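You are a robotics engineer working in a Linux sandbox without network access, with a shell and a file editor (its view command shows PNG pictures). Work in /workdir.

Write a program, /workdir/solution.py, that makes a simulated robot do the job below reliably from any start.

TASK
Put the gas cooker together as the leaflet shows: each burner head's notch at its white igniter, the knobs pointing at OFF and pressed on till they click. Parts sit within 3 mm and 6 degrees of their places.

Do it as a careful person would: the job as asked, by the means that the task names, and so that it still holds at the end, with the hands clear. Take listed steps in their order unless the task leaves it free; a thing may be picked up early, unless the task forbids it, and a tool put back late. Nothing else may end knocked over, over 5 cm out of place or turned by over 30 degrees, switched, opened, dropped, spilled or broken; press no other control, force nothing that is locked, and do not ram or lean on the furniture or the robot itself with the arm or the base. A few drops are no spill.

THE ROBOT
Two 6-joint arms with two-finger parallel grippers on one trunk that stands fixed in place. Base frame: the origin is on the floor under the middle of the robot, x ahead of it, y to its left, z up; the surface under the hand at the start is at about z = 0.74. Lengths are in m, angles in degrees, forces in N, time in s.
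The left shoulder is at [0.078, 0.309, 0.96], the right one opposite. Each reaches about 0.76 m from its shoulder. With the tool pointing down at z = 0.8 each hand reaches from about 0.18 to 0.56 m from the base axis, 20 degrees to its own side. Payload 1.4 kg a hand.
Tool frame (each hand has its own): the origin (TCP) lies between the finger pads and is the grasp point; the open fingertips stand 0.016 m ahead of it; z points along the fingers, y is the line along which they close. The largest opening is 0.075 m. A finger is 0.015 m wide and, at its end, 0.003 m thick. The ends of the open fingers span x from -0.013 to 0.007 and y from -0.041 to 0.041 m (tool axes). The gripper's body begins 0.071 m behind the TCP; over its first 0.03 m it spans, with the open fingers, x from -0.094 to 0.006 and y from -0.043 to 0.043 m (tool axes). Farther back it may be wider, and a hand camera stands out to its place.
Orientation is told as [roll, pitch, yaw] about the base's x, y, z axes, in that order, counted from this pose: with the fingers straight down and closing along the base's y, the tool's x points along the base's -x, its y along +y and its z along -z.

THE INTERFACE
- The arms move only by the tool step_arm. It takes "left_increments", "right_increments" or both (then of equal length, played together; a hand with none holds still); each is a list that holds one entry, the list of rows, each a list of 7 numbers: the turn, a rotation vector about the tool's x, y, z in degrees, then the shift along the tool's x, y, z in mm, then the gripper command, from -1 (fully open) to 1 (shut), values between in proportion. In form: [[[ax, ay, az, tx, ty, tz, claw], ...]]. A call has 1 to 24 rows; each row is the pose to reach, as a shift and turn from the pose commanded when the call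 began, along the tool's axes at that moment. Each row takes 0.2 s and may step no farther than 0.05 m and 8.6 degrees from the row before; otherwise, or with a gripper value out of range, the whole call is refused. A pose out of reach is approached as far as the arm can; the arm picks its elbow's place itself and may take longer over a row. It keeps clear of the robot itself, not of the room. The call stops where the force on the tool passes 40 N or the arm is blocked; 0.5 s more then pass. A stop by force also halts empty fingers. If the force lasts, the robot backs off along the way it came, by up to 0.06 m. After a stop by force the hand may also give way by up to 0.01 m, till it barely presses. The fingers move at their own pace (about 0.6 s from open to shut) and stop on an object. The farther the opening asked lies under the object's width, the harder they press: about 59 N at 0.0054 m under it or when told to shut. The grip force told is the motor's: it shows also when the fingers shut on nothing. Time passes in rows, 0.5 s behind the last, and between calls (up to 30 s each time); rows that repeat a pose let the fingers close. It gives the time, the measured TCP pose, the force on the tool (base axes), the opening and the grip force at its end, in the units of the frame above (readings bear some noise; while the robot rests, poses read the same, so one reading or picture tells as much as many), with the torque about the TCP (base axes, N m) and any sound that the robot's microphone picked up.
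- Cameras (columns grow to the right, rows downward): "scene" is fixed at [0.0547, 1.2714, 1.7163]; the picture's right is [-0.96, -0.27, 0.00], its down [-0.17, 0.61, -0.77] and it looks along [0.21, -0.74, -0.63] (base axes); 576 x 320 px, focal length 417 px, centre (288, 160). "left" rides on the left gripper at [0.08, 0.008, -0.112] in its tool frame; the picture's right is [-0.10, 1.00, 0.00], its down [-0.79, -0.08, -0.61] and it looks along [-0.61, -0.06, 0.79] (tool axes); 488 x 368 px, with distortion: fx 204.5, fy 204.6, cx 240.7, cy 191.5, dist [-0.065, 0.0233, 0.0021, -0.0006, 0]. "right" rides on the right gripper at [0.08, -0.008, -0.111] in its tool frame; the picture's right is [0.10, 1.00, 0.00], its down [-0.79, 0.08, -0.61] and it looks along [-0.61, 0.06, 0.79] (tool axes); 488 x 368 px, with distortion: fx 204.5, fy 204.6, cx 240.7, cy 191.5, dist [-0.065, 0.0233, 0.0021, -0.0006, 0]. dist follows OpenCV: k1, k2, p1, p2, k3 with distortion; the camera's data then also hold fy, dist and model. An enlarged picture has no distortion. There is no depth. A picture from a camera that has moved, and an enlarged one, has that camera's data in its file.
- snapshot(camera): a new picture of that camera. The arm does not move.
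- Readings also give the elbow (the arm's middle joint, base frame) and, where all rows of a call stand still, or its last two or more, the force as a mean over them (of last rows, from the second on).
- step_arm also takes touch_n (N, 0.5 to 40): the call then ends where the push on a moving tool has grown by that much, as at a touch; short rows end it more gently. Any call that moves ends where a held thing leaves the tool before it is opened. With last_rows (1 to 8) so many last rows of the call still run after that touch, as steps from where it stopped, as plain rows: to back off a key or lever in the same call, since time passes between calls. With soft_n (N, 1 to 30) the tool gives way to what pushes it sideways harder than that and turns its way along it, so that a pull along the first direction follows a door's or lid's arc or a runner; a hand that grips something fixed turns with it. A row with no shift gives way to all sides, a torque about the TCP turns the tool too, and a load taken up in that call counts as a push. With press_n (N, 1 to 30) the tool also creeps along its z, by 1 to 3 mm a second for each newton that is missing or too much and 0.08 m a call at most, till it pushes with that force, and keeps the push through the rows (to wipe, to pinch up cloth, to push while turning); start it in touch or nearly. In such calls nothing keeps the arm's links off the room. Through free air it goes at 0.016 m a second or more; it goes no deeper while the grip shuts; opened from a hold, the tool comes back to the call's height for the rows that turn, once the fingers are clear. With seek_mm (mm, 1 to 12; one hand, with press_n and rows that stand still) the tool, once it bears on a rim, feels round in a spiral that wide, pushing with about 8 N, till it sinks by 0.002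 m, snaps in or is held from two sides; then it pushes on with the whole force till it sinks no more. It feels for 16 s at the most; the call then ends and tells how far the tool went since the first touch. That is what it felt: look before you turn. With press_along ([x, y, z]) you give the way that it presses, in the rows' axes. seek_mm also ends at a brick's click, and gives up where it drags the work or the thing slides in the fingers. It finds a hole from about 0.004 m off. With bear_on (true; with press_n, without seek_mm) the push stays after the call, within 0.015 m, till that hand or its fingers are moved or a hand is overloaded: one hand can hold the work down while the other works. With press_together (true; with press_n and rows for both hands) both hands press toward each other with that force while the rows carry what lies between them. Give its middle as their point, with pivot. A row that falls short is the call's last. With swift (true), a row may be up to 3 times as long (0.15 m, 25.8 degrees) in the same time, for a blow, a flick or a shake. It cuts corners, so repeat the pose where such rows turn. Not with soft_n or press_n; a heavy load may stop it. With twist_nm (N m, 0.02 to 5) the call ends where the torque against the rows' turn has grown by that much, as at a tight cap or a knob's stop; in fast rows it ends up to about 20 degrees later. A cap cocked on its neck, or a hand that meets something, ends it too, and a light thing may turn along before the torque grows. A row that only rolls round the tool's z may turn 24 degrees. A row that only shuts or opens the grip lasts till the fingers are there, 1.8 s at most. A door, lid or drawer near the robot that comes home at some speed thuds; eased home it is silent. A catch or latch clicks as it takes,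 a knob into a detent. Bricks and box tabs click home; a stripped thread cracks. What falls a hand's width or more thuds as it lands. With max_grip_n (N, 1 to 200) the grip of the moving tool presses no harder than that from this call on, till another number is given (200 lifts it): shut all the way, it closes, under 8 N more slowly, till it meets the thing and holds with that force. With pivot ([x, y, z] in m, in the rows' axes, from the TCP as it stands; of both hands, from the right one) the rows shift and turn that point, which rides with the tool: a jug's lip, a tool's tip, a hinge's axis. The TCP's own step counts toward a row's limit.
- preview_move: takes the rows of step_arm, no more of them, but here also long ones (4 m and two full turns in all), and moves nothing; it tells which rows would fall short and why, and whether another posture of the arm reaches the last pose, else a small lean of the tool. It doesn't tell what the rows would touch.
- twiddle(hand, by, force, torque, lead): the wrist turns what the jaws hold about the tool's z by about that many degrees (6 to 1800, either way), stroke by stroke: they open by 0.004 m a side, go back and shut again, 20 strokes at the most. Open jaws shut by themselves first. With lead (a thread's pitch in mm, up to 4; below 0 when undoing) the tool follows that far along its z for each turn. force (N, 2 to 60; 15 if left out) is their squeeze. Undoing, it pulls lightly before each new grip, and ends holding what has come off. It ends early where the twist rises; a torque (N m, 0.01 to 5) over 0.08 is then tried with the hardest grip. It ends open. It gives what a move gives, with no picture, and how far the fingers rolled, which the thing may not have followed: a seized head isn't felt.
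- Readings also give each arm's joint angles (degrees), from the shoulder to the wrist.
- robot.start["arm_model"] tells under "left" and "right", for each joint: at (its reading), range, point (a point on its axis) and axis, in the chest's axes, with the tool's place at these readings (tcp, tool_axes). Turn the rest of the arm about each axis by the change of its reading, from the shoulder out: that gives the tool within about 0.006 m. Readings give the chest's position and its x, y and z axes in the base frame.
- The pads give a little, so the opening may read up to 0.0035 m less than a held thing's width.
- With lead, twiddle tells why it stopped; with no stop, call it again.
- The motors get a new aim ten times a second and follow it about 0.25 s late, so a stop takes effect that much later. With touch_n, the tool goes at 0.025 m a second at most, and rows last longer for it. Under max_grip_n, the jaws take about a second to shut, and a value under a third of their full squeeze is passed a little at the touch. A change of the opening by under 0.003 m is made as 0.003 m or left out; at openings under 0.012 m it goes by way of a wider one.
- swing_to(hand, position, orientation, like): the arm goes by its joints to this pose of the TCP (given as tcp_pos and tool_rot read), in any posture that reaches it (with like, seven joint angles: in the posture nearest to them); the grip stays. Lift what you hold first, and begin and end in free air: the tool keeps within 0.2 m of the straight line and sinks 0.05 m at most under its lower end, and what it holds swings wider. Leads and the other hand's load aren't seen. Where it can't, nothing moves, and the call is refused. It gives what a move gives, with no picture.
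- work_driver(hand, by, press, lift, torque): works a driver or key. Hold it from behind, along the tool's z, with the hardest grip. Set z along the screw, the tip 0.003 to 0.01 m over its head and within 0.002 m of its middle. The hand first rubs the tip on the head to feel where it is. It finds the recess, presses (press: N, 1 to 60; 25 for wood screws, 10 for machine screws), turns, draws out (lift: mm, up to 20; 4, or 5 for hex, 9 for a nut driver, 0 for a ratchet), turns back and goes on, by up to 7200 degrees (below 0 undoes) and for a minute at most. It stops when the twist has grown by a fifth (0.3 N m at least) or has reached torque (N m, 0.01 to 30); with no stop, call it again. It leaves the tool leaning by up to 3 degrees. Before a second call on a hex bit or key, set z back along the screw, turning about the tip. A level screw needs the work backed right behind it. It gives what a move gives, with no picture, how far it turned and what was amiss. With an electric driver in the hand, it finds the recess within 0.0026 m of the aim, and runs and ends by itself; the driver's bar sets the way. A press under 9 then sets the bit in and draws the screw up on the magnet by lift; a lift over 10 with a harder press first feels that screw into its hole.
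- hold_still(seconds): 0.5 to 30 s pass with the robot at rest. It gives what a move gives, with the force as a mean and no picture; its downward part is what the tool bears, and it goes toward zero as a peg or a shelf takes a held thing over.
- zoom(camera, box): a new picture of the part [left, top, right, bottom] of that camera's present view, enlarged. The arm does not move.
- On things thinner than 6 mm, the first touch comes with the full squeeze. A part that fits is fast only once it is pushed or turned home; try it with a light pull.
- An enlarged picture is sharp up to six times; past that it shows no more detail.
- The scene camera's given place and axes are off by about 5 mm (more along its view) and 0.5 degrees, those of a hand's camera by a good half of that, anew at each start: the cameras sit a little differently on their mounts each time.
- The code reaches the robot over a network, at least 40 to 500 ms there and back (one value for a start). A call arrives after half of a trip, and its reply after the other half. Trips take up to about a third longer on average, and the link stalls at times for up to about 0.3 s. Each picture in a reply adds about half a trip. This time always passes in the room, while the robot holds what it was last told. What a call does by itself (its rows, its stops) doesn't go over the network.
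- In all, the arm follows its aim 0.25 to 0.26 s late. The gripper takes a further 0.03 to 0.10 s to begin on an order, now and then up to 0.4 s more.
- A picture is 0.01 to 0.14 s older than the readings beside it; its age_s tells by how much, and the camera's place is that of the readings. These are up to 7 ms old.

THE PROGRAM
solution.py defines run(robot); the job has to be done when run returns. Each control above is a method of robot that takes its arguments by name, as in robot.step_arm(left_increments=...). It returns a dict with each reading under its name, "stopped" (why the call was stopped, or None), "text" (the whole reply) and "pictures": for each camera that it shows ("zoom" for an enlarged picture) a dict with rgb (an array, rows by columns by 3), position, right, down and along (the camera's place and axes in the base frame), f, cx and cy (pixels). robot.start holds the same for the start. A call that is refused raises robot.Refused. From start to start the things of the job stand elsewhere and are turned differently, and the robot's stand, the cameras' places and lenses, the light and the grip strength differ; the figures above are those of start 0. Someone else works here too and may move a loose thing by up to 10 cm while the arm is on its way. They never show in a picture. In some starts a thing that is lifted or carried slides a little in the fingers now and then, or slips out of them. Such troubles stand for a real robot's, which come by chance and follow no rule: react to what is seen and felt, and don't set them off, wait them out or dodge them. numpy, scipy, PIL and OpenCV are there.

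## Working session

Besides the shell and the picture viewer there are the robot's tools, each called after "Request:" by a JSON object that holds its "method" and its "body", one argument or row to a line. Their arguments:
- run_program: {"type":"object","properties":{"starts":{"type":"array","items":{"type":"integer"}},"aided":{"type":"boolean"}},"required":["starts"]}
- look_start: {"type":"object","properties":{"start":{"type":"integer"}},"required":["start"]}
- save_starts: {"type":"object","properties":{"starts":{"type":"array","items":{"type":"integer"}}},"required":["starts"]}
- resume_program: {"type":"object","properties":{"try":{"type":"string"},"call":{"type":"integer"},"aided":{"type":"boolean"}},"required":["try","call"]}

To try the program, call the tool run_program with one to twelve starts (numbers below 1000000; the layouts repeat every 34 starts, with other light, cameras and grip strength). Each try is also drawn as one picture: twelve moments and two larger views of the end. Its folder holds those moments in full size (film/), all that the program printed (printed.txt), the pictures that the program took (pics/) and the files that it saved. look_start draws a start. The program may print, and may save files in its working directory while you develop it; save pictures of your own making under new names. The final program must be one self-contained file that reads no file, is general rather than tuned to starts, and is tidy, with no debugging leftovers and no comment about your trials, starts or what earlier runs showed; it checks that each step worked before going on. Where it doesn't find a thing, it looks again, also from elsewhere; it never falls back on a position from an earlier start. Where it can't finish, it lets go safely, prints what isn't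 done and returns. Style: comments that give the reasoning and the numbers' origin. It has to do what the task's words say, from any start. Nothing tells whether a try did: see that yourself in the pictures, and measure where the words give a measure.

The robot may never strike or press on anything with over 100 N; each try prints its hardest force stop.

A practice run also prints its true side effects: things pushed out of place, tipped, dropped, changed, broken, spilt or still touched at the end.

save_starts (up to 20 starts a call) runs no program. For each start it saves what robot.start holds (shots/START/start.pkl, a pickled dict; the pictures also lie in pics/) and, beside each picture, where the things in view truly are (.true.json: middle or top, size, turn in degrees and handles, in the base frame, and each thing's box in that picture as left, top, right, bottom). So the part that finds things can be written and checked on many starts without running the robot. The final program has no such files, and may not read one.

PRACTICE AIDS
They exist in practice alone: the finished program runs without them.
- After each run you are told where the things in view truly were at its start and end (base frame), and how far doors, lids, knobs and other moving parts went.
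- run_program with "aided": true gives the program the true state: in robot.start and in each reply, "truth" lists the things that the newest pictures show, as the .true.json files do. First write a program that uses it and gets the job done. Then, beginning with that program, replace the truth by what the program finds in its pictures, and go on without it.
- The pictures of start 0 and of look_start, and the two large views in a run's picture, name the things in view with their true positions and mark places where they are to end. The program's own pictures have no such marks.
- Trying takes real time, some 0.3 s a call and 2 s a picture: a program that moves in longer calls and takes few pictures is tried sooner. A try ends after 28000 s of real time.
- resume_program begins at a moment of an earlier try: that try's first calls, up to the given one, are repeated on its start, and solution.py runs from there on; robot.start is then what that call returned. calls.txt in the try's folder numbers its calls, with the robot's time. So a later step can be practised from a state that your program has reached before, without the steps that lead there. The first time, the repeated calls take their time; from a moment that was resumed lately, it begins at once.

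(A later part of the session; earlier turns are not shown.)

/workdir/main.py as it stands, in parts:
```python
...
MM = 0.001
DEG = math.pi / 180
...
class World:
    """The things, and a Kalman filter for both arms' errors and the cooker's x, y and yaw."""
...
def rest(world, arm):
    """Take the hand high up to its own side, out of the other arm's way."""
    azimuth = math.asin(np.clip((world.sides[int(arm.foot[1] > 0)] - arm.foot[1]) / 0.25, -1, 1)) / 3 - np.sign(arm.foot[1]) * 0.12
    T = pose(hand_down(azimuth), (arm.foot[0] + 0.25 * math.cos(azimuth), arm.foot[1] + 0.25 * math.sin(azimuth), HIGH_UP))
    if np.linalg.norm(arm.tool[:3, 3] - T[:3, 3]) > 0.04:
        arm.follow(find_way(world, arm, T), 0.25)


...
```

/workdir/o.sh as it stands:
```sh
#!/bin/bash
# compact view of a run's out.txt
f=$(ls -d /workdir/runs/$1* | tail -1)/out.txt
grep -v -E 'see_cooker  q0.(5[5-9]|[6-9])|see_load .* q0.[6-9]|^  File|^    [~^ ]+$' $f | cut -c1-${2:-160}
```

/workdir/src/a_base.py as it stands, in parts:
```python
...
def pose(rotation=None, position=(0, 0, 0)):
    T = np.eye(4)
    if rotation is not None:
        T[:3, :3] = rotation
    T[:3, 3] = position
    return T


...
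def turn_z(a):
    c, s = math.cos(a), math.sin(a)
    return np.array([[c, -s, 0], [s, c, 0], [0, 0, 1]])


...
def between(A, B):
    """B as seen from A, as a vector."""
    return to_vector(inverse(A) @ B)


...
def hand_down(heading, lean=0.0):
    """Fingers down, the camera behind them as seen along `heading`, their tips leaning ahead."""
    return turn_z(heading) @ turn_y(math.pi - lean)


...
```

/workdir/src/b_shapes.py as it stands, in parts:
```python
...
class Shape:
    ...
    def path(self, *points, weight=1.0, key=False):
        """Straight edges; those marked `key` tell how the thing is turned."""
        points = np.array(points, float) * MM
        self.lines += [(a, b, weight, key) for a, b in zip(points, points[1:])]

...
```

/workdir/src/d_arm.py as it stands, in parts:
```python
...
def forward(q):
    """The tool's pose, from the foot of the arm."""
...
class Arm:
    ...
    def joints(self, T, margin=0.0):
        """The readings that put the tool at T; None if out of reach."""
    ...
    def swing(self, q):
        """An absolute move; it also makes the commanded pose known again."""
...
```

```bash
cd /workdir; ./o.sh 018 150 | tail -n +150; cat > solution.py <<'E'
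import sys
sys.path.insert(0,'/workdir')
from harness import *
import re
@logged
def run(robot):
    w=World(robot);a=w.arms[0];D=[];rest(w,w.arms[1])
    a.swing(a.joints(pose(hand_down(-.3,.2),(.38,.2,.95))));S=forward(a.aim);rng=np.random.default_rng(0)
    while len(D)<330:
        y=rng.uniform(-.15,.65);z=rng.choice([.755,.77,.79,.82,.86,.9,.95]);hd=math.atan2(y-.3,.22)+rng.uniform(-110,110)*DEG;lean=rng.choice([-25,-12,0,12,24,34,45])*DEG
        R=hand_down(hd,lean)
        if rng.random()<.2: R=hand_down(math.atan2(y-.3,.22)+rng.uniform(-70,70)*DEG,41.5*DEG)@turn_z(rng.choice([-90,90])*DEG)
        xs=np.arange(.40,.12,-.0125);qs=[]
        for x in xs:
            q=a.joints(pose(R,(x,y,z)))
            if q is None:
                if qs: break
                continue
            qs.append(q)
        if len(qs)<6: continue
        rows=[]
        for q in qs[:24]:
            v=between(S,forward(q));rows.append([*(v[3:]/DEG).tolist(),*(v[:3]/MM).tolist(),-1])
        try: t=robot.preview_move(left_increments=[rows])['text']
        except robot.Refused as e: t='REF '+str(e)
        D.append((qs,t))
        if len(D)<5: print(len(qs),t[:600])
    pickle.dump(D,open('D.pkl','wb'))
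E
```

```text
pan support left 0.1 lean 12 t=315
     268_see_part pan support q0.76 k0.70 [-2.5 -0.5 -0.4|0.2 0.5 0.1]
     269_see_part pan support q0.77 k0.66 [0.4 -0.2 0.1|0.1 0.6 0.1]
   at [ 0.4 -0.   1.1  0.2 -0.   0.1] 0
   held [-0.5  1.   1.8  0.2  0.4  0.2] width 3.6
   miss [ 1.5 -3.9 59.7 -0.4 -0.2  0. ]
   miss [-1.8  0.  16.  -0.5 -0.2 -0.2]
   miss [-0.  -1.4 17.9 -0.2 -0.1 -0.1]
   miss [ 0.2 -1.3 17.9 -0.2 -0.1 -0.1]
   enter
   miss [ 0.9 -0.5  7.7 -0.3 -0.1 -0.1]
   miss [ 1.1  0.3  0.5  0.1 -0.2 -0.1]
     291_see_seated pan support q0.74 k0.67 [1.1 0.3 0.1|0.1 0.2 0.0]
   SEATED pan support [1.1 0.3 0.1 0.1 0.2 0. ]
pan support right 0.4 lean 24 t=65
     292_see_part pan support q0.69 k0.68 [0.1 -2.0 -3.0|-0.4 0.1 0.2]
     293_see_part pan support q0.70 k0.66 [0.2 0.2 -1.6|-0.3 0.2 -0.1]
   at [-1.  -1.1 -0.3  0.2 -0.2  0.4] 0
   held [-1.2 -0.3 -0.  -0.3  0.5  0.1] width 3.6
   miss [-12.2   3.7  43.9  -0.4   5.3  -0.2]
   miss [-1.5 -4.1 26.   0.   0.1 -0.4]
   miss [-0.9  2.9 20.7 -0.1 -0.1 -0.1]
   miss [-0.2  1.4 18.5 -0.1 -0.  -0.2]
   miss [-0.1  0.7 18.5  0.  -0.1  0. ]
   enter
     310_see_load pan support q0.56 k0.55 [0.0 -0.0 -0.1|-0.0 0.0 0.0]
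   miss [-0.9 -0.7  8.8  0.1  0.1 -0. ]
     313_see_load pan support q0.56 k0.52 [0.0 0.1 0.1|0.3 -0.1 0.2]
   miss [-0.2 -0.7  0.9  0.1 -0.2  0.1]
     318_see_seated pan support q0.62 k0.59 [-0.0 -0.6 0.6|0.2 -0.1 -0.0]
   SEATED pan support [-0.  -0.6  0.6  0.2 -0.1 -0. ]
knob left 0.2 lean 0 t=350
     319_see_part knob q0.93 k0.93 [0.1 -5.4 -0.0|0.0 0.3 -0.3]
     320_see_part knob q0.92 k0.93 [0.2 0.4 -0.1|-0.1 0.3 0.3]
   at [-1.   0.7  0.8 -0.  -0.1  0.1] 0
   held [-0.1 -1.5  1.2 -0.1  0.4  0.2] width 11.2
   miss [ 2.1  2.5 33.2  0.  -0.5  0.2]
   miss [-0.7 -1.4 17.7 -0.1  0.2  0.3]
   miss [-0.4 -0.2 15.  -0.1  0.  -0. ]
   enter
   miss [0.1 0.  5.1 0.5 0.  0.1]
   miss [-0.2  0.5  0.6  0.4 -0.2 -0.2]
    !! 418.8 None ["left joints allow a turn about the tool's z of: [120.0, -120.0]", 'heard: snap']
     339_see_seated knob q0.89 k0.94 [-0.6 0.7 -0.5|0.2 -0.1 -0.4]
   SEATED knob [-0.6  0.7 -0.5  0.2 -0.1 -0.4]
knob left 0.2 lean 0 t=424
     340_see_part knob q0.92 k0.92 [3.8 -2.2 0.2|-0.1 0.0 0.0]
     341_see_part knob q0.88 k0.86 [-0.4 0.1 0.0|-0.2 0.0 -0.0]
   at [ 0.6  0.   1.1 -0.   0.2 -0.2] 0
   held [-0.   0.2  1.3 -0.1  0.1 -0.5] width 11.2
   miss [-0.6 -0.5 34.8  0.5 -0.1 -0.1]
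   miss [-0.4 -0.5 17.2 -0.1  0.1  0.3]
   enter
   miss [ 0.6 -1.  11.  -0.5 -0.2 -0. ]
   miss [ 0.6 -0.9 10.8 -0.4 -0.1  0.3]
   miss [-1.1 -0.1 14.6 -0.4  0.4  0.1]
   miss [ 0.3  0.3 13.8 -0.  -0.1  0.1]
   enter
   miss [-0.3  0.9  8.1  0.3  0.   0.1]
   miss [-0.6  0.8  1.   0.2  0.1 -0.1]
    !! 457.4 None ["left joints allow a turn about the tool's z of: [130.0, -100.0]", 'heard: snap']
     369_see_seated knob q0.93 k0.94 [-0.9 1.1 -0.3|0.0 -0.0 -0.0]
   SEATED knob [-0.9  1.1 -0.3  0.  -0.  -0. ]
real 684s
```

Request:
{"method": "run_program", "body": {
  "starts": [0]
}}

```text
start 0: the program ran to its end; ended at 46 s after 333 calls; force stops 0; side effects: none; picture: runs/019_start0/film.png
truly, at the start (base frame, m): gas cooker middle [0.512, 0.129, 0.786], turned -101.0 degrees; burner tray middle [0.295, 0.553, 0.747], turned -137.0 degrees; large burner head middle [0.272, -0.114, 0.753], turned -117.0 degrees; brass flame ring middle [0.277, -0.035, 0.747], turned -90.0 degrees; large burner cap middle [0.27, 0.253, 0.747], turned -93.0 degrees; pan support middle [0.496, 0.476, 0.77], turned 101.0 degrees; burner tray middle [0.375, -0.297, 0.747], turned -141.0 degrees; small burner head middle [0.281, 0.382, 0.753], turned -9.0 degrees; small burner cap middle [0.297, 0.036, 0.747], turned -89.0 degrees; pan support middle [0.615, -0.28, 0.77], turned -69.0 degrees; control knob middle [0.248, 0.106, 0.75], turned -120.0 degrees; control knob middle [0.284, 0.175, 0.75], turned -53.0 degrees
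truly, at the end (base frame, m): gas cooker middle [0.512, 0.129, 0.786], turned -101.0 degrees; burner tray middle [0.295, 0.553, 0.747], turned -137.0 degrees; large burner head middle [0.272, -0.114, 0.753], turned -117.0 degrees; brass flame ring middle [0.277, -0.035, 0.747], turned -90.0 degrees; large burner cap middle [0.27, 0.253, 0.747], turned -93.0 degrees; pan support middle [0.496, 0.476, 0.77], turned 101.0 degrees; burner tray middle [0.375, -0.297, 0.747], turned -141.0 degrees; small burner head middle [0.281, 0.382, 0.753], turned -9.0 degrees; small burner cap middle [0.297, 0.036, 0.747], turned -89.0 degrees; pan support middle [0.615, -0.28, 0.77], turned -69.0 degrees; control knob middle [0.248, 0.106, 0.75], turned -120.0 degrees; control knob middle [0.284, 0.175, 0.75], turned -53.0 degrees; cooker leaflet middle [0.803, 0.138, 0.873], turned -89.0 degrees
```

```bash
cd /workdir; cat runs/019_start0/out.txt
```

```text
19 left hand would fall short: row 16, 17, 18, 19 (row 16: the arm would meet the robot's body; short by 0.008 m and 0.0 degrees; no clear posture reaches the last pose from here)
23 left hand would fall short: row 22, 23 (row 22: the arm would meet the robot's body; short by 0.011 m and 0.0 degrees; no clear posture reaches the last pose from here)
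18 left hand would fall short: row 18 (row 18: the arm would meet the robot's body; short by 0.006 m and 0.0 degrees; no clear posture reaches the last pose from here; it does with the tool turned by [-8.0, 10.0, 7.0] degrees about the base axes)
23 left hand would fall short: row 12, 13, 14, 15, 16, 17, 18, 19, 20, 21, 22, 23 (row 12: the arm would meet the robot's body; short by 0.007 m and 0.0 degrees; no clear posture reaches the last pose from here)
real 60s
```

```bash
cd /workdir; ls; wc -l src/*.py; cat build.sh; cat harness.py
```

```text
__pycache__
build.sh
dev.py
geo.py
harness.py
kin.py
main.py
mont.py
o.sh
pics
runs
shots
solution.py
src
start0
tmp
vis.py
  115 src/a_base.py
  237 src/b_shapes.py
  218 src/c_vision.py
  220 src/d_arm.py
  104 src/e_kinds.py
  136 src/f_world.py
  157 src/g_plan.py
  211 src/h_eyes.py
  204 src/i_job.py
 1602 total
#!/bin/bash
cat /workdir/src/[a-z]_*.py > /workdir/main.py
"""Dev-only: logs every fit with an overlay picture."""
import sys,pickle,time,inspect,os
sys.path[:0]=['/workdir','/workdir/tmp']
import main
from main import *
np.set_printoptions(precision=2,suppress=True,linewidth=200)
NAMES={'burner tray':TRAY,'large burner head':LARGE_HEAD,'small burner head':SMALL_HEAD,'brass flame ring':RING,'large burner cap':LARGE_CAP,'small burner cap':SMALL_CAP,'pan support':SUPPORT,'control knob':KNOB}
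LOG=[];N=[0];LAST=[None]
def v6(x): return '[%.1f %.1f %.1f|%.1f %.1f %.1f]'%(*(x[:3]/MM),*(x[3:]/DEG))
_init=View.__init__
def init(self,p): _init(self,p);self.pic={k:v for k,v in p.items()}
View.__init__=init
def overlay(view,members,T,blockers,name):
    im=cv2.resize(np.ascontiguousarray(view.pic['rgb'][...,::-1]),None,fx=1,fy=1)
    rows=view.outline(members,T,blockers,6)
    if len(rows):
        _,px,nm,_=view.across(rows,T);o,s=view.edges(px,nm,2)
        for p,oo,ss in zip(px,o,s): im[int(p[1]+.5),int(p[0]+.5)]=(0,255,0) if ss>.25 and abs(oo)<1 else (0,0,255)
    cv2.putText(im,name,(3,12),0,.45,(0,255,255),1)
    os.makedirs('ov',exist_ok=True);cv2.imwrite('ov/%s.png'%name.split()[0],im)
depth=[0]
def wrap(fn,name):
    def f(*a,**k):
        depth[0]+=1
        try: s=fn(*a,**k)
        finally: depth[0]-=1
        if depth[0]==0:
            b=inspect.signature(fn).bind(*a,**k);b.apply_defaults();A=b.arguments
            views=A.get('views') or [A['view']];members=A.get('members') or A['kind'].members
            who=sys._getframe(1).f_code.co_name;N[0]+=1
            tag='%03d_%s %s q%.2f k%.2f'%(N[0],who,A['kind'].name if 'kind' in A else '',s.quality,s.keyed)
            if not (who=='see_cooker' and name=='search' and s.quality>.55) and who not in QUIET: print('    ',tag,v6(between(A['prior'],s.place)))
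            overlay(views[-1],members,s.place,A['blockers'],tag)
            LOG.append(dict(n=N[0],who=who,kind=A['kind'].name if 'kind' in A else None,pics=[v.pic for v in views],place=s.place,prior=A['prior'],members=members,blockers=A['blockers'],quality=s.quality,keyed=s.keyed,cov=s.covariance,doubt=A['doubt'],
               arms=[dict(q=a.q.copy(),play=a.play,mount=a.mount,eye=a.eye,width=a.width) for a in LAST[0].arms] if LAST[0] else None,cooker=LAST[0].cooker))
        return s
    return f
QUIET=set()
for n in('fit','search','locate'): setattr(main,n,wrap(getattr(main,n),n))
_w=World.__init__
def winit(self,robot): _w(self,robot);LAST[0]=self
World.__init__=winit
_note=Arm.note
def note(self,reply):
    _note(self,reply)
    t=reply.get('text','')
    extra=[l for l in t.split('\n') if l and not l.startswith(('time:','left_','right_','chest'))]
    if hasattr(self,'lens') and (reply.get('stopped') or any(w in t.lower() for w in('click','thud','crack','sound','heard'))): print('    !!',reply.get('time'),reply.get('stopped'),[e[:200] for e in extra])
Arm.note=note
_send=Arm.send
def send(self,aims,**k):
    r=_send(self,aims,**k);lag=(aims[-1]-self.q)/DEG
    if np.abs(lag).max()>2.2 and not k: print('    lag',lag,'q',self.q/DEG,[l[:300] for l in self.reply['text'].split('\n') if l and not l.startswith(('time:','left_','right_','chest'))])
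    return r
Arm.send=send
MOVES=[]
_follow=Arm.follow
def follow(self,path,speed=.15,free=True):
    q0=self.q.copy() ;lag=self.lag.copy();_follow(self,path,speed,free)
    MOVES.append(dict(arm=self.name,q0=q0,path=np.array(path),aim=self.aim,q=self.q.copy(),play=self.play,lag=lag,free=free,load=self.load.kind.name if self.load else None,speed=speed,n=N[0]))
Arm.follow=follow
def truth_parts(world,robot):
    T=robot.start['truth']
    world.parts=[Part(NAMES[t['name']],flat(*t['centre'][:2],TABLE,t['yaw']*DEG+NAMES[t['name']].yaw)) for t in T if t['name'] in NAMES]
    world.note_ground()
def compare(world,robot):
    T=[t for t in robot.start.get('truth',[]) if t['name'] in NAMES]
    o=[]
    for p in world.parts:
        c=[t for t in T if NAMES[t['name']] is p.kind]
        if c:
            t=min(c,key=lambda t:np.linalg.norm(p.place[:2,3]-t['centre'][:2]));d=(p.place[:2,3]-t['centre'][:2])/MM
            o.append('%s %.0f,%.0f'%(p.kind.name,*d)+(' %.0f'%(((yaw_of(p.place)-p.kind.yaw)/DEG-t['yaw']+180/p.kind.folds)%(360/p.kind.folds)-180/p.kind.folds) if p.kind.folds else ''))
    print('SURVEY',len(world.parts),'; '.join(o))
_cand=Eyes.candidates
def cand(self,arm,target):
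    r=_cand(self,arm,target);print('  tile',arm.name,target,' '.join('%s:%.2f'%(k.name.replace(' ','_'),s) for s,k,w in r[:12]),len(r));return r
Eyes.candidates=cand
_id=Eyes.identify
def ident(self,arm,guess,where):
    n=len(LOG);m=len(self.world.parts);_id(self,arm,guess,where)
    print('    id',LOG[n]['n'],guess.name,where[:2],' '.join('%s:%.2f/%.2f'%(l['kind'].replace(' ','_'),l['quality'],l['keyed']) for l in LOG[n:]),'->',self.world.parts[-1].kind.name if len(self.world.parts)>m else None)
Eyes.identify=ident
def logged(body):
    def run(robot):
        out=open('out.txt','w',buffering=1);old=sys.stdout;sys.stdout=out;t0=time.time()
        try: body(robot)
        except BaseException:
            import traceback;traceback.print_exc(file=out);print('EXC',traceback.format_exc()[-300:],file=old)
        finally:
            print('real %.0fs'%(time.time()-t0));sys.stdout=old;pickle.dump(LOG,open('log.pkl','wb'));pickle.dump(MOVES,open('moves.pkl','wb'))
    return run
```

```bash
cd /workdir; cat src/a_base.py src/b_shapes.py
```

```text
"""Put the gas cooker together.

Every thing is known by its outline.  The hand cameras fit these outlines to their pictures, which
gives a thing's pose relative to the camera to a few tenths of a millimetre.  The arms' own readings
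are off by up to a centimetre, so they only carry the hand from one look to the next: each grasp and
each placing is steered by what the camera sees of the part and of its seat.

Poses are 4 x 4 matrices, lengths are metres and angles radians; shapes are written in millimetres.
"""
import math

import cv2
import numpy as np
from scipy.spatial import ConvexHull

cv2.setNumThreads(1)

MM = 0.001
DEG = math.pi / 180
TABLE = 0.74                # height of the table, from the task
HOB = TABLE + 0.0623        # height of the cooker's top sheet
HIGH_UP = TABLE + 0.25      # hands at this height pass over everything
UP = np.array([0.0, 0.0, 1.0])


class Trouble(Exception):
    """A step did not work; the caller looks again and tries anew."""


# ---------------------------------------------------------------- poses

def pose(rotation=None, position=(0, 0, 0)):
    T = np.eye(4)
    if rotation is not None:
        T[:3, :3] = rotation
    T[:3, 3] = position
    return T


def turn(vector):
    return cv2.Rodrigues(np.asarray(vector, float))[0]


def turn_x(a):
    c, s = math.cos(a), math.sin(a)
    return np.array([[1, 0, 0], [0, c, -s], [0, s, c]])


def turn_y(a):
    c, s = math.cos(a), math.sin(a)
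    return np.array([[c, 0, s], [0, 1, 0], [-s, 0, c]])


def turn_z(a):
    c, s = math.cos(a), math.sin(a)
    return np.array([[c, -s, 0], [s, c, 0], [0, 0, 1]])


def inverse(T):
    return pose(T[:3, :3].T, -T[:3, :3].T @ T[:3, 3])


def carried(T, points):
    return np.asarray(points, float) @ T[:3, :3].T + T[:3, 3]


def from_vector(x):
    """The pose with shift x[:3] and rotation vector x[3:]."""
    return pose(turn(x[3:]), x[:3])


def to_vector(T):
    R = T[:3, :3]
    axis = np.array([R[2, 1] - R[1, 2], R[0, 2] - R[2, 0], R[1, 0] - R[0, 1]]) / 2
    sine = np.linalg.norm(axis)
    return np.r_[T[:3, 3], axis * math.atan2(sine, (np.trace(R) - 1) / 2) / max(sine, 1e-12)]


def between(A, B):
    """B as seen from A, as a vector."""
    return to_vector(inverse(A) @ B)


def flat(x, y, z, yaw=0.0):
    return pose(turn_z(yaw), (x, y, z))


def yaw_of(T):
    return math.atan2(T[1, 0] - T[0, 1], T[0, 0] + T[1, 1])


def tilt_of(T):
    return math.acos(min(1.0, T[2, 2]))


def shifted(T, shift):
    return pose(T[:3, :3], T[:3, 3] + shift)


def raised(T, height):
    return shifted(T, height * UP)


def hand_down(heading, lean=0.0):
    """Fingers down, the camera behind them as seen along `heading`, their tips leaning ahead."""
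    return turn_z(heading) @ turn_y(math.pi - lean)


def grid(reach, step):
    """Level shifts that fill a disc."""
    n = int(reach / step + 0.5)
    x, y = np.mgrid[-n:n + 1, -n:n + 1].reshape(2, -1) * step
    return np.c_[x, y, 0 * x][np.hypot(x, y) < reach + step / 2]


# ---------------------------------------------------------------- shapes

class Shape:
    """Edges that show in a picture, and solids that hide edges and stand in the hand's way."""

    def __init__(self):
        self.arcs, self.lines, self.sides, self.tubes, self.hulls = [], [], [], [], []

    def arc(self, radius, z, centre=(0, 0), gap=0.0, weight=1.0):
        """A level circle, left open for `gap` to each side of its -y."""
        self.arcs.append((np.array([*centre, z]) * MM, radius * MM, gap, weight))

    def path(self, *points, weight=1.0, key=False):
        """Straight edges; those marked `key` tell how the thing is turned."""
        points = np.array(points, float) * MM
        self.lines += [(a, b, weight, key) for a, b in zip(points, points[1:])]

    def tube(self, radius, low, high, centre=(0, 0), bore=0.0, weight=1.0):
        """An upright cylinder; with a weight, its two side outlines count as edges."""
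        self.tubes.append(np.array([*centre, bore, radius, low, high]) * MM)
        if weight:
            self.sides.append((np.array(centre) * MM, radius * MM, low * MM, high * MM, weight))

    def solid(self, corners):
        planes = ConvexHull(np.array(corners, float) * MM).equations
        self.hulls.append(np.unique(planes.round(7), axis=0))

    def box(self, low, high, yaw=0.0):
        self.solid([turn_z(yaw) @ (x, y, z) for x in (low[0], high[0])
                    for y in (low[1], high[1]) for z in (low[2], high[2])])

    def sample(self, eye, step):
        """Rows of point (3), direction (3), weight and key, `step` apart along all edges."""
        def spread(length):
            n = max(1, round(length / step))
            return (np.arange(n) + 0.5) / n

        rows = [np.zeros((0, 8))]
        for centre, radius, gap, weight in self.arcs:
            span = 2 * (math.pi - gap)
            a = gap - math.pi / 2 + span * spread(radius * span)
            c, s, o = np.cos(a), np.sin(a), 0 * a
            rows.append(np.column_stack([centre + radius * np.column_stack([c, s, o]), -s, c, o, o + weight, o]))
        lines = list(self.lines)
        for centre, radius, low, high, weight in self.sides:
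            dx, dy = eye[:2] - centre
            if math.hypot(dx, dy) > 1.1 * radius:
                for side in (-1, 1):
                    a = math.atan2(dy, dx) + side * math.acos(radius / math.hypot(dx, dy))
                    foot = np.array([centre[0] + radius * math.cos(a), centre[1] + radius * math.sin(a), low])
                    lines.append((foot, foot + (high - low) * UP, weight, False))
        for a, b, weight, key in lines:
            length = np.linalg.norm(b - a)
            t = spread(length)[:, None]
            rows.append(np.hstack([a + t * (b - a), 0 * t + [*(b - a) / length, weight, key]]))
        return np.vstack(rows)

    def hides(self, points, eye, grow):
        """Which points lie behind the solids, grown by `grow`, as seen from the eye."""
        ray = eye - points
        hidden = np.zeros(len(points), bool)
        rise = np.where(np.abs(ray[:, 2]) < 1e-9, 1e-9, ray[:, 2])
        run = (ray[:, :2] ** 2).sum(1) + 1e-12
        for x, y, bore, radius, low, high in self.tubes:
            a, b = (low - grow - points[:, 2]) / rise, (high + grow - points[:, 2]) / rise
            enter, leave = np.maximum(np.minimum(a, b), 0), np.minimum(np.maximum(a, b), 1)
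            start = points[:, :2] - (x, y)
            nearest = np.clip(-(start * ray[:, :2]).sum(1) / run, enter, leave)
            r = np.linalg.norm(start + np.array([nearest, enter, leave])[..., None] * ray[:, :2], axis=2)
            hidden |= (leave > enter) & (r[0] < radius + grow) & (r[1:].max(0) > (bore - grow if bore else -1))
        for planes in self.hulls:
            rate = ray @ planes[:, :3].T
            rate[np.abs(rate) < 1e-12] = 1e-12
            t = (grow - points @ planes[:, :3].T - planes[:, 3]) / rate
            hidden |= np.where(rate < 0, t, 0).max(1, initial=0) < np.where(rate > 0, t, 1).min(1, initial=1)
        return hidden

    def gaps(self, points):
        """A lower bound of each point's distance from the solids."""
        gap = np.full(len(points), 1.0)
        for x, y, bore, radius, low, high in self.tubes:
            r = np.hypot(points[:, 0] - x, points[:, 1] - y)
            across = np.maximum(r - radius, bore - r) if bore else r - radius
            gap = np.minimum(gap, np.maximum(across, np.maximum(points[:, 2] - high, low - points[:, 2])))
        for planes in self.hulls:
            gap = np.minimum(gap, (points @ planes[:, :3].T + planes[:, 3]).max(1))
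        return gap


# All sizes below were measured in enlarged pictures of the things themselves.
# The cooker's frame: middle of the top sheet, +y from the knobs to the burners (toward OFF).
LARGE, SMALL = (-102.0, 39.5), (102.0, 39.5)            # the burners' axes
SPINDLES = (-46.0, -86.5), (46.0, -86.5)
HALF_X, HALF_Y = 196.2, 124.7


def cooker_shape():
    s = Shape()
    x, y = HALF_X, HALF_Y
    s.path((-x, -y, 0), (x, -y, 0), (x, y, 0), (-x, y, 0), (-x, -y, 0), weight=0.4)
    s.box((-x, -y, -62), (x, y, 0))
    s.box((x, -y, -45), (x + 30, y, -15))               # the gas pipe is somewhere on this side
    for centre, cup, igniter in ((LARGE, 20, 28), (SMALL, 16, 22)):
        mouth = cup - 3.6
        for radius, z, weight in ((34, 0, 0.5), (34, 4, 1), (32, 6, 1), (cup, 6, 0.5), (cup, 20, 1),
                                  (mouth, 20, 1), (mouth - 1.5, 18.5, 1)):
            s.arc(radius, z, centre, weight=weight)
        s.tube(34, 0, 4, centre)
        s.tube(32, 0, 6, centre, weight=0)
        s.tube(cup, 6, 20, centre, bore=mouth)
        s.tube(mouth, 0, 18.5, centre, bore=mouth - 1.5, weight=0)
        s.tube(2.25, 6, 28, (centre[0], centre[1] - igniter))
        s.tube(1.0, 28, 33, (centre[0], centre[1] - igniter), weight=0)
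    for x, y in SPINDLES:
        for radius, z in ((11, 0), (11, 3), (1.8, 14.5)):
            s.arc(radius, z, (x, y))
        s.tube(11, 0, 3, (x, y), weight=0)
        s.tube(2.8, 3, 12.5, (x, y))
        s.path((x, y + 22, 0), (x + 4.45, y + 33, 0), (x - 4.45, y + 33, 0), (x, y + 22, 0))
    return s


def tray_shape():
    s = Shape()
    for radius, z, weight in ((68, 14, 1), (63.4, 14, 1), (54.5, 3, 1), (34.6, 3, 1), (34.6, 0, 0.5)):
        s.arc(radius, z, weight=weight)
    s.tube(54.5, 0, 3, bore=34.6, weight=0)
    for bore, radius, low, high in ((57, 59.5, 3, 6), (60.2, 62.5, 7, 10), (63.4, 66.5, 11.5, 14)):
        s.tube(radius, low, high, bore=bore, weight=0)  # the sloping wall, in steps
    return s


def head_shape(radius, mouth, notch, spigot):
    """The notch is at -y."""
    s = Shape()
    gap = math.asin(notch / radius)
    rim, back = -radius * math.cos(gap), 4.4 - radius
    s.arc(radius, 26, gap=gap)
    s.arc(radius, 13, gap=gap, weight=0.5)
    s.arc(mouth, 26)
    s.arc(mouth - 1.2, 24.8)
    s.arc(mouth - 1.2, 19, weight=0.5)
    s.path((-notch, rim, 26), (-notch, back, 26), (notch, back, 26), (notch, rim, 26), weight=2, key=True)
    s.tube(radius, 13, 26, bore=mouth)
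    s.tube(mouth, 13, 24.8, bore=mouth - 1.2, weight=0)
    s.tube(mouth, 13, 19, weight=0)
    s.tube(spigot, 2, 13, weight=0.5)
    return s


def ring_shape():
    s = Shape()
    for radius, z, weight in ((29, 15, 1), (29, 6, 0.5), (13.1, 15, 1), (11.9, 13.8, 1), (11.9, 0, 0.3)):
        s.arc(radius, z, weight=weight)
    s.tube(29, 6, 15, bore=13.1)
    s.tube(17.3, 0, 13.8, bore=11.9, weight=0)
    return s


def cap_shape(radius):
    s = Shape()
    s.arc(radius, 11)
    s.arc(radius, 5)
    s.tube(radius, 5, 11)
    s.tube(radius * 0.5, 0, 13, weight=0)
    return s


def support_shape():
    """The four arms lie along x and y."""
    s = Shape()
    for radius in (73, 69.6):
        s.arc(radius, 0)
        s.arc(radius, 12)
    s.tube(73, 0, 12, bore=69.6, weight=0)
    profile = (78, 0), (78, 59), (37.4, 59), (37.4, 50.5), (71.6, 50.5), (71.6, 12)
    for yaw in np.arange(4) * 90 * DEG:
        s.box((71.6, -1.55, 0), (78, 1.55, 59), yaw)
        s.box((37.4, -1.55, 50.5), (78, 1.55, 59), yaw)
        for y in (-1.55, 1.55):
            s.path(*[turn_z(yaw) @ (x, y, z) for x, z in profile], key=True)
    return s


def knob_shape():
    """The white line is at +y."""
    s = Shape()
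    s.arc(17, 9)
    s.arc(18, 0)
    s.tube(17, 0, 9, weight=0)
    s.solid([(x * a, y * b, z) for x in (-1, 1) for y in (-1, 1)
             for a, b, z in ((5.5, 15.2, 9), (3.7, 17, 9), (5.5, 15.2, 19.2), (3.7, 17, 19.2), (3.7, 15.2, 21))])
    s.path(*[(x, y, 21.2) for x, y in ((-1.07, 3.94), (-1.07, 16.57), (1.07, 16.57), (1.07, 3.94), (-1.07, 3.94))],
           weight=2, key=True)
    return s


# A finger in the tool's frame: x, z and how thick it is there.  The first row is the corner of
# its tip on the camera's side, which is the lowest point of a hand that leans.
FINGER = np.array([(6.5, 16, 3.1), (-6, 16, 3.1), (-26, -11.5, 7.8), (7, -11.5, 7.8),
                   (8.3, -54, 24.4), (-58, -54, 24.4), (-92, -71, 30), (8.3, -71, 30)])
TIP = np.array([FINGER[0, 0], 0, FINGER[0, 1]]) * MM


def finger_edges(width):
    """The outlines of the fingers that their own camera sees."""
    s = Shape()
    half = width / MM / 2
    for side in (-1, 1):
        for chain in (((6.6, 3.1, 15.8), (7, 7.8, -11.5), (8.3, 24.4, -54)),
                      ((6.5, 0.2, 16), (-6, 0, 15.3), (-38.4, 0.7, -28.5))):
            s.path(*[(x, side * (half + y), z) for x, y, z in chain])
    return s


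def hand_shape(width):
    """What of the hand hides things from its own camera."""
    s = Shape()
    half = width / MM / 2
    for side in (-1, 1):
        for rows in (FINGER[:4], FINGER[2:6], FINGER[4:]):
            s.solid([(x, side * (half + y), z) for x, z, thick in rows for y in (0, thick)])
    s.box((-95, -70, -110), (8, 70, -68))
    return s


def hand_points(width):
    """Points all over the fingers, the gripper's body and the camera, to keep clear of things."""
    rim = [a + t * (b - a) for a, b in zip(FINGER[[1, 1, 0, 2, 3, 5, 4]], FINGER[[0, 2, 3, 5, 4, 6, 7]])
           for t in np.linspace(0, 1, 5)]
    points = [(x, side * (width / MM / 2 + y), z) for x, z, thick in rim for y in (0, thick) for side in (-1, 1)]
    points += [(x, y, z) for x in (-95, -44, 8) for y in (-50, 0, 50) for z in (-75, -140, -210)]
    points += [(x, y, z) for x, z in ((91, -103), (106, -123), (84, -140), (69, -120)) for y in (-30, 0, 30)]
    points += [(x, 0, -118) for x in (20, 35, 50)]
    return np.array(points) * MM
```

```bash
cd /workdir; cat src/c_vision.py
```

```text
# ---------------------------------------------------------------- fitting shapes to pictures

def read_image(image, where):
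    where = where.astype(np.float32)
    return cv2.remap(image, where[..., 0], where[..., 1], cv2.INTER_LINEAR, borderMode=cv2.BORDER_REPLICATE)


class View:
    """One picture.  Poses given to it are in its camera's frame."""

    def __init__(self, picture):
        self.image = cv2.GaussianBlur(picture["rgb"].astype(np.float32), (0, 0), 0.8)
        self.size = np.array(self.image.shape[1::-1])
        self.focal = np.array([picture["f"], picture.get("fy", picture["f"])], np.float32)
        self.dist = picture.get("dist")
        # An enlarged picture counts from the corner of its first pixel, a plain one from the middle.
        self.centre = np.array([picture["cx"], picture["cy"]], np.float32) - (0.5 if self.dist is None else 0)
        left, _, right = np.linalg.svd(np.c_[picture["right"], picture["down"], picture["along"]])
        self.told = pose(left @ right, picture["position"])
        grain = self.image - cv2.GaussianBlur(self.image, (0, 0), 1.5)
        self.noise = max(0.25, 1.5 * float(np.median(np.abs(grain[::2, ::2]))))
        self.ridges, self.maps = None, {}

    def project(self, points):
        depth = np.maximum(points[..., 2], 1e-3)
        x, y = points[..., 0] / depth, points[..., 1] / depth
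        if self.dist is not None:
            k1, k2, p1, p2, _ = self.dist
            r2 = x * x + y * y
            k = 1 + r2 * (k1 + k2 * r2)
            x, y = x * k + 2 * p1 * x * y + p2 * (r2 + 2 * x * x), y * k + p1 * (r2 + 2 * y * y) + 2 * p2 * x * y
        return np.stack([x, y], -1) * self.focal + self.centre

    def inside(self, pixels, margin=3):
        return np.all((pixels > margin) & (pixels < self.size - 1 - margin), axis=-1)

    def across(self, rows, T):
        """For edge rows at pose T: camera points, pixels, picture normals, and foreshortening."""
        points = carried(T, rows[:, :3])
        pixels = self.project(points)
        along = self.project(points + 1e-4 * rows[:, 3:6] @ T[:3, :3].T) - pixels
        length = np.linalg.norm(along, axis=1) + 1e-12
        normals = np.column_stack([-along[:, 1], along[:, 0]]) / length[:, None]
        return points, pixels, normals, length * 1e4 * points[:, 2] / self.focal[0]

    def outline(self, members, T, blockers=(), spacing=4):
        """The edge rows of a group of (shape, pose in the group) that should show, the group at T.

        Blockers are (shape, pose, margin); the margin covers the doubt about where they are."""
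        groups = []
        for shape, place in members:
            eye = inverse(T @ place)[:3, 3]
            rows = shape.sample(eye, spacing * np.linalg.norm(eye) / self.focal[0])
            rows[:, :3], rows[:, 3:6] = carried(place, rows[:, :3]), rows[:, 3:6] @ place[:3, :3].T
            groups.append(rows)
        rows = np.vstack(groups)
        points, pixels, _, shown = self.across(rows, T)
        rows[:, 6] *= np.minimum(shown, 1)
        keep = (shown > 0.2) & self.inside(pixels) & (points[:, 2] > 0.02)
        rows, points = rows[keep], points[keep]
        for shape, place, margin in [(s, T @ p, -0.2 * MM) for s, p in members] + list(blockers):
            back = inverse(place)
            keep = ~shape.hides(carried(back, points), back[:3, 3], margin)
            rows, points = rows[keep], points[keep]
        return rows

    def edges(self, pixels, normals, reach):
        """The offset and strength (0 to 1) of the likeliest edge along each normal.

        Only sharp steps that run along the expected edge count, which leaves out shadows and grain."""
        half = math.ceil(reach) + 4
        steps = np.arange(-half, half + 1.0)
        line = pixels[:, None] + steps[None, :, None] * normals[:, None]
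        along = np.column_stack([normals[:, 1], -normals[:, 0]])[:, None]
        a, b, c = (read_image(self.image, line + o * along) for o in (-1.5, 0, 1.5))
        mean = (a + b + c) / 3
        slope = np.sqrt(((mean[:, 2:] - mean[:, :-2]) ** 2).mean(2)) / 2
        askew = np.sqrt(((a - c) ** 2).mean(2))[:, 4:-4] / 3
        peak, before, after = slope[:, 3:-3], slope[:, 2:-4], slope[:, 4:-2]
        ridge = peak - np.minimum.reduce([slope[:, :-6], slope[:, 1:-5], slope[:, 5:-1], slope[:, 6:]])
        good = (peak >= before) & (peak > after) & (ridge > 1.5 * self.noise) & (askew < 0.6 * peak)
        strength = good * ridge / (np.abs(ridge) + 5 * self.noise)
        offset = steps[4:-4] + np.clip(0.5 * (before - after) / np.minimum(before - 2 * peak + after, -1e-6), -0.5, 0.5)
        best = np.arange(len(pixels)), np.argmax(strength * np.exp(-2 * (offset / reach) ** 2), 1)
        return offset[best], strength[best]

    def edge_maps(self, slack):
        """For 12 directions, how well an edge within `slack` pixels agrees, less the clutter there."""
        if self.ridges is None:
            gx, gy = (cv2.Sobel(self.image, cv2.CV_32F, *order) / 8 for order in ((1, 0), (0, 1)))
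            a, b = (gx * gx - gy * gy).mean(2), (2 * gx * gy).mean(2)
            angle = 0.5 * np.arctan2(cv2.GaussianBlur(b, (0, 0), 1), cv2.GaussianBlur(a, (0, 0), 1))
            slope = np.hypot(a, b) ** 0.5
            pixels = np.stack(np.meshgrid(*map(np.arange, self.size)), -1).astype(np.float32)
            normals = np.stack([np.cos(angle), np.sin(angle)], -1)
            beside = [read_image(slope, pixels + o * normals) for o in (-1, 1, -2, 2, -3, 3)]
            ridge = slope - np.minimum.reduce(beside[2:])
            good = (slope >= beside[0]) & (slope >= beside[1]) & (ridge > 2 * self.noise)
            strength = good * ridge / (np.abs(ridge) + 8 * self.noise)
            self.ridges = [strength * np.maximum(np.cos(2 * angle - k * math.pi / 6), 0) ** 4 for k in range(12)]
        if slack not in self.maps:
            disc = cv2.getStructuringElement(cv2.MORPH_ELLIPSE, (2 * round(0.7 * slack) + 1,) * 2)
            maps = np.array([cv2.GaussianBlur(cv2.dilate(r, disc), (0, 0), 0.45 * slack) for r in self.ridges])
            maps -= 0.7 * maps.mean(0)
            maps[:, [0, -1]] = maps[:, :, [0, -1]] = 0
            self.maps[slack] = maps
        return self.maps[slack]

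    def scores(self, rows, T, shifts, slack):
        """How well the edge rows agree with the picture, at T moved by each shift of its own frame."""
        if len(rows) < 4:
            return np.zeros(len(shifts))
        points, _, normals, _ = self.across(rows, T)
        direction = np.round(np.arctan2(normals[:, 1], normals[:, 0]) * 12 / math.pi).astype(int) % 12
        maps, result = self.edge_maps(slack), []
        for part in np.array_split(shifts @ T[:3, :3].T, 1 + len(shifts) * len(rows) // 100000):
            pixels = self.project(points.astype(np.float32) + part[:, None].astype(np.float32))
            pixels = np.clip(np.rint(pixels), 0, self.size - 1).astype(int)
            result.append(maps[direction, pixels[..., 1], pixels[..., 0]] @ rows[:, 6] / rows[:, 6].sum())
        return np.concatenate(result)

    def equations(self, rows, T, reach):
        """How the pose moves each edge point across its edge, how far it should, and with what weight."""
        points, pixels, normals, _ = self.across(rows, T)
        offset, strength = self.edges(pixels, normals, reach)
        rate = np.column_stack([((self.project(points + 1e-5 * axis) - pixels) * normals).sum(1) * 1e5
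                                for axis in T[:3, :3].T])
        return np.hstack([rate, np.cross(rows[:, :3], rate)]), offset, strength, rows[:, 6]


class Sighting:
    """A fitted pose with its covariance.

    quality, keyed: the shares of the outline, and of its key edges, that lie on edges of the picture;
    length: how much outline there is."""

    def __init__(self, place, covariance=None, quality=0.0, keyed=0.0, length=0.0):
        self.place, self.covariance, self.quality, self.keyed, self.length = place, covariance, quality, keyed, length


def fit(views, members, start, prior, doubt, blockers=(), reaches=(8, 6, 4, 3, 2, 2)):
    """Pull a group's outline onto the edges of pictures taken from one spot.

    `doubt` holds the standard deviations of `prior` along and about the group's own axes."""
    T, stiffness = start, np.diag(np.asarray(doubt, float) ** -2)
    for i, reach in enumerate(reaches):
        if i % 3 == 0:
            outlines = [view.outline(members, T, blockers) for view in views]
        if sum(map(len, outlines)) < 12:
            return Sighting(T)
        found = [view.equations(rows, T, reach) for view, rows in zip(views, outlines) if len(rows)]
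        rate, offset, strength, weight = (np.concatenate(column) for column in zip(*found))
        step, home = np.zeros(6), between(T, prior)
        for power in (1, 2, 2, 2):                      # points far from their edge count less and less
            miss = (offset - rate @ step) / max(0.5, reach / 4)
            w = weight * strength / (1 + miss ** 2) ** power / max(1, reach / 2) ** 2
            normal = rate.T @ (rate * w[:, None]) + stiffness
            step = np.linalg.solve(normal, rate.T @ (w * offset) + stiffness @ home)
        T = T @ from_vector(step)
    on_edge = np.minimum(2 * strength, 1) * np.exp(-0.5 * ((offset - rate @ step) / 0.8) ** 2)
    key = weight * np.vstack(outlines)[:, 7]
    return Sighting(T, np.linalg.inv(normal), weight @ on_edge / weight.sum(), key @ on_edge / (key.sum() + 3),
                    weight.sum())


def search(views, members, prior, doubt, blockers=(), reach=0.008, yaws=(0.0,), tries=2):
    """Scan the first view for the group within `reach` of the prior, then fit the best matches."""
    view = views[0]
    pixel = np.linalg.norm(prior[:3, 3]) / view.focal[0]
    slack = int(np.clip(reach / pixel / 10, 3, 8))
    shifts = grid(reach, slack * pixel)
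    starts = []
    for yaw in yaws:
        T = prior @ flat(0, 0, 0, yaw)
        scores = view.scores(view.outline(members, T, blockers, 8), T, shifts, slack)
        for _ in range(tries):
            best = np.argmax(scores)
            starts.append((scores[best], T @ pose(position=shifts[best])))
            scores[np.linalg.norm(shifts - shifts[best], axis=1) < 2.5 * slack * pixel] = -1
    starts.sort(key=lambda start: -start[0])
    reaches = (2 * slack, 1.6 * slack, 1.3 * slack, 8, 6, 4, 3, 2, 2)
    best = Sighting(prior)
    for _, T in starts[:tries]:
        seen = fit(views, members, T, T, doubt, blockers, sorted(reaches, reverse=True))
        best = max(best, seen, key=lambda s: s.quality)
        if best.quality > 0.7:
            break
    return best


def find_turn(view, shape, T, period):
    """The pose turned about its own axis to where the key edges agree best with the picture."""
    eye = inverse(T)[:3, 3]
    rows = shape.sample(eye, 4 * np.linalg.norm(eye) / view.focal[0])
    rows = rows[rows[:, 7] > 0]
    poses = [T @ flat(0, 0, 0, yaw) for yaw in np.arange(-period / 2, period / 2, 2 * DEG)]
    return max(poses, key=lambda P: view.scores(rows, P, np.zeros((1, 3)), 4)[0])


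def locate(view, kind, prior, doubt, blockers, reach, turn_known=True, tries=13):
    """Find a part within `reach` of the prior, and how it is turned.

    A poor match is tried anew from other heights and tilts."""
    best = Sighting(prior)
    nudges = [np.zeros(6)] + [k * s * doubt[i] * np.eye(6)[i] for k in (1.5, 3) for i in (2, 3, 4) for s in (1, -1)]
    for nudge in nudges[:tries]:
        seen = search([view], kind.members, prior @ from_vector(nudge), doubt, blockers, reach)
        if kind.folds and not (turn_known and seen.keyed > 0.5):
            T = find_turn(view, kind.shape, seen.place, 2 * math.pi / kind.folds)
            turned = fit([view], kind.members, T, T, doubt, blockers)
            if turned.keyed > seen.keyed + 0.15 * turn_known:
                seen = turned
        best = max(best, seen, key=lambda s: s.quality)
        if best.quality > 0.6:
            break
    return best
```

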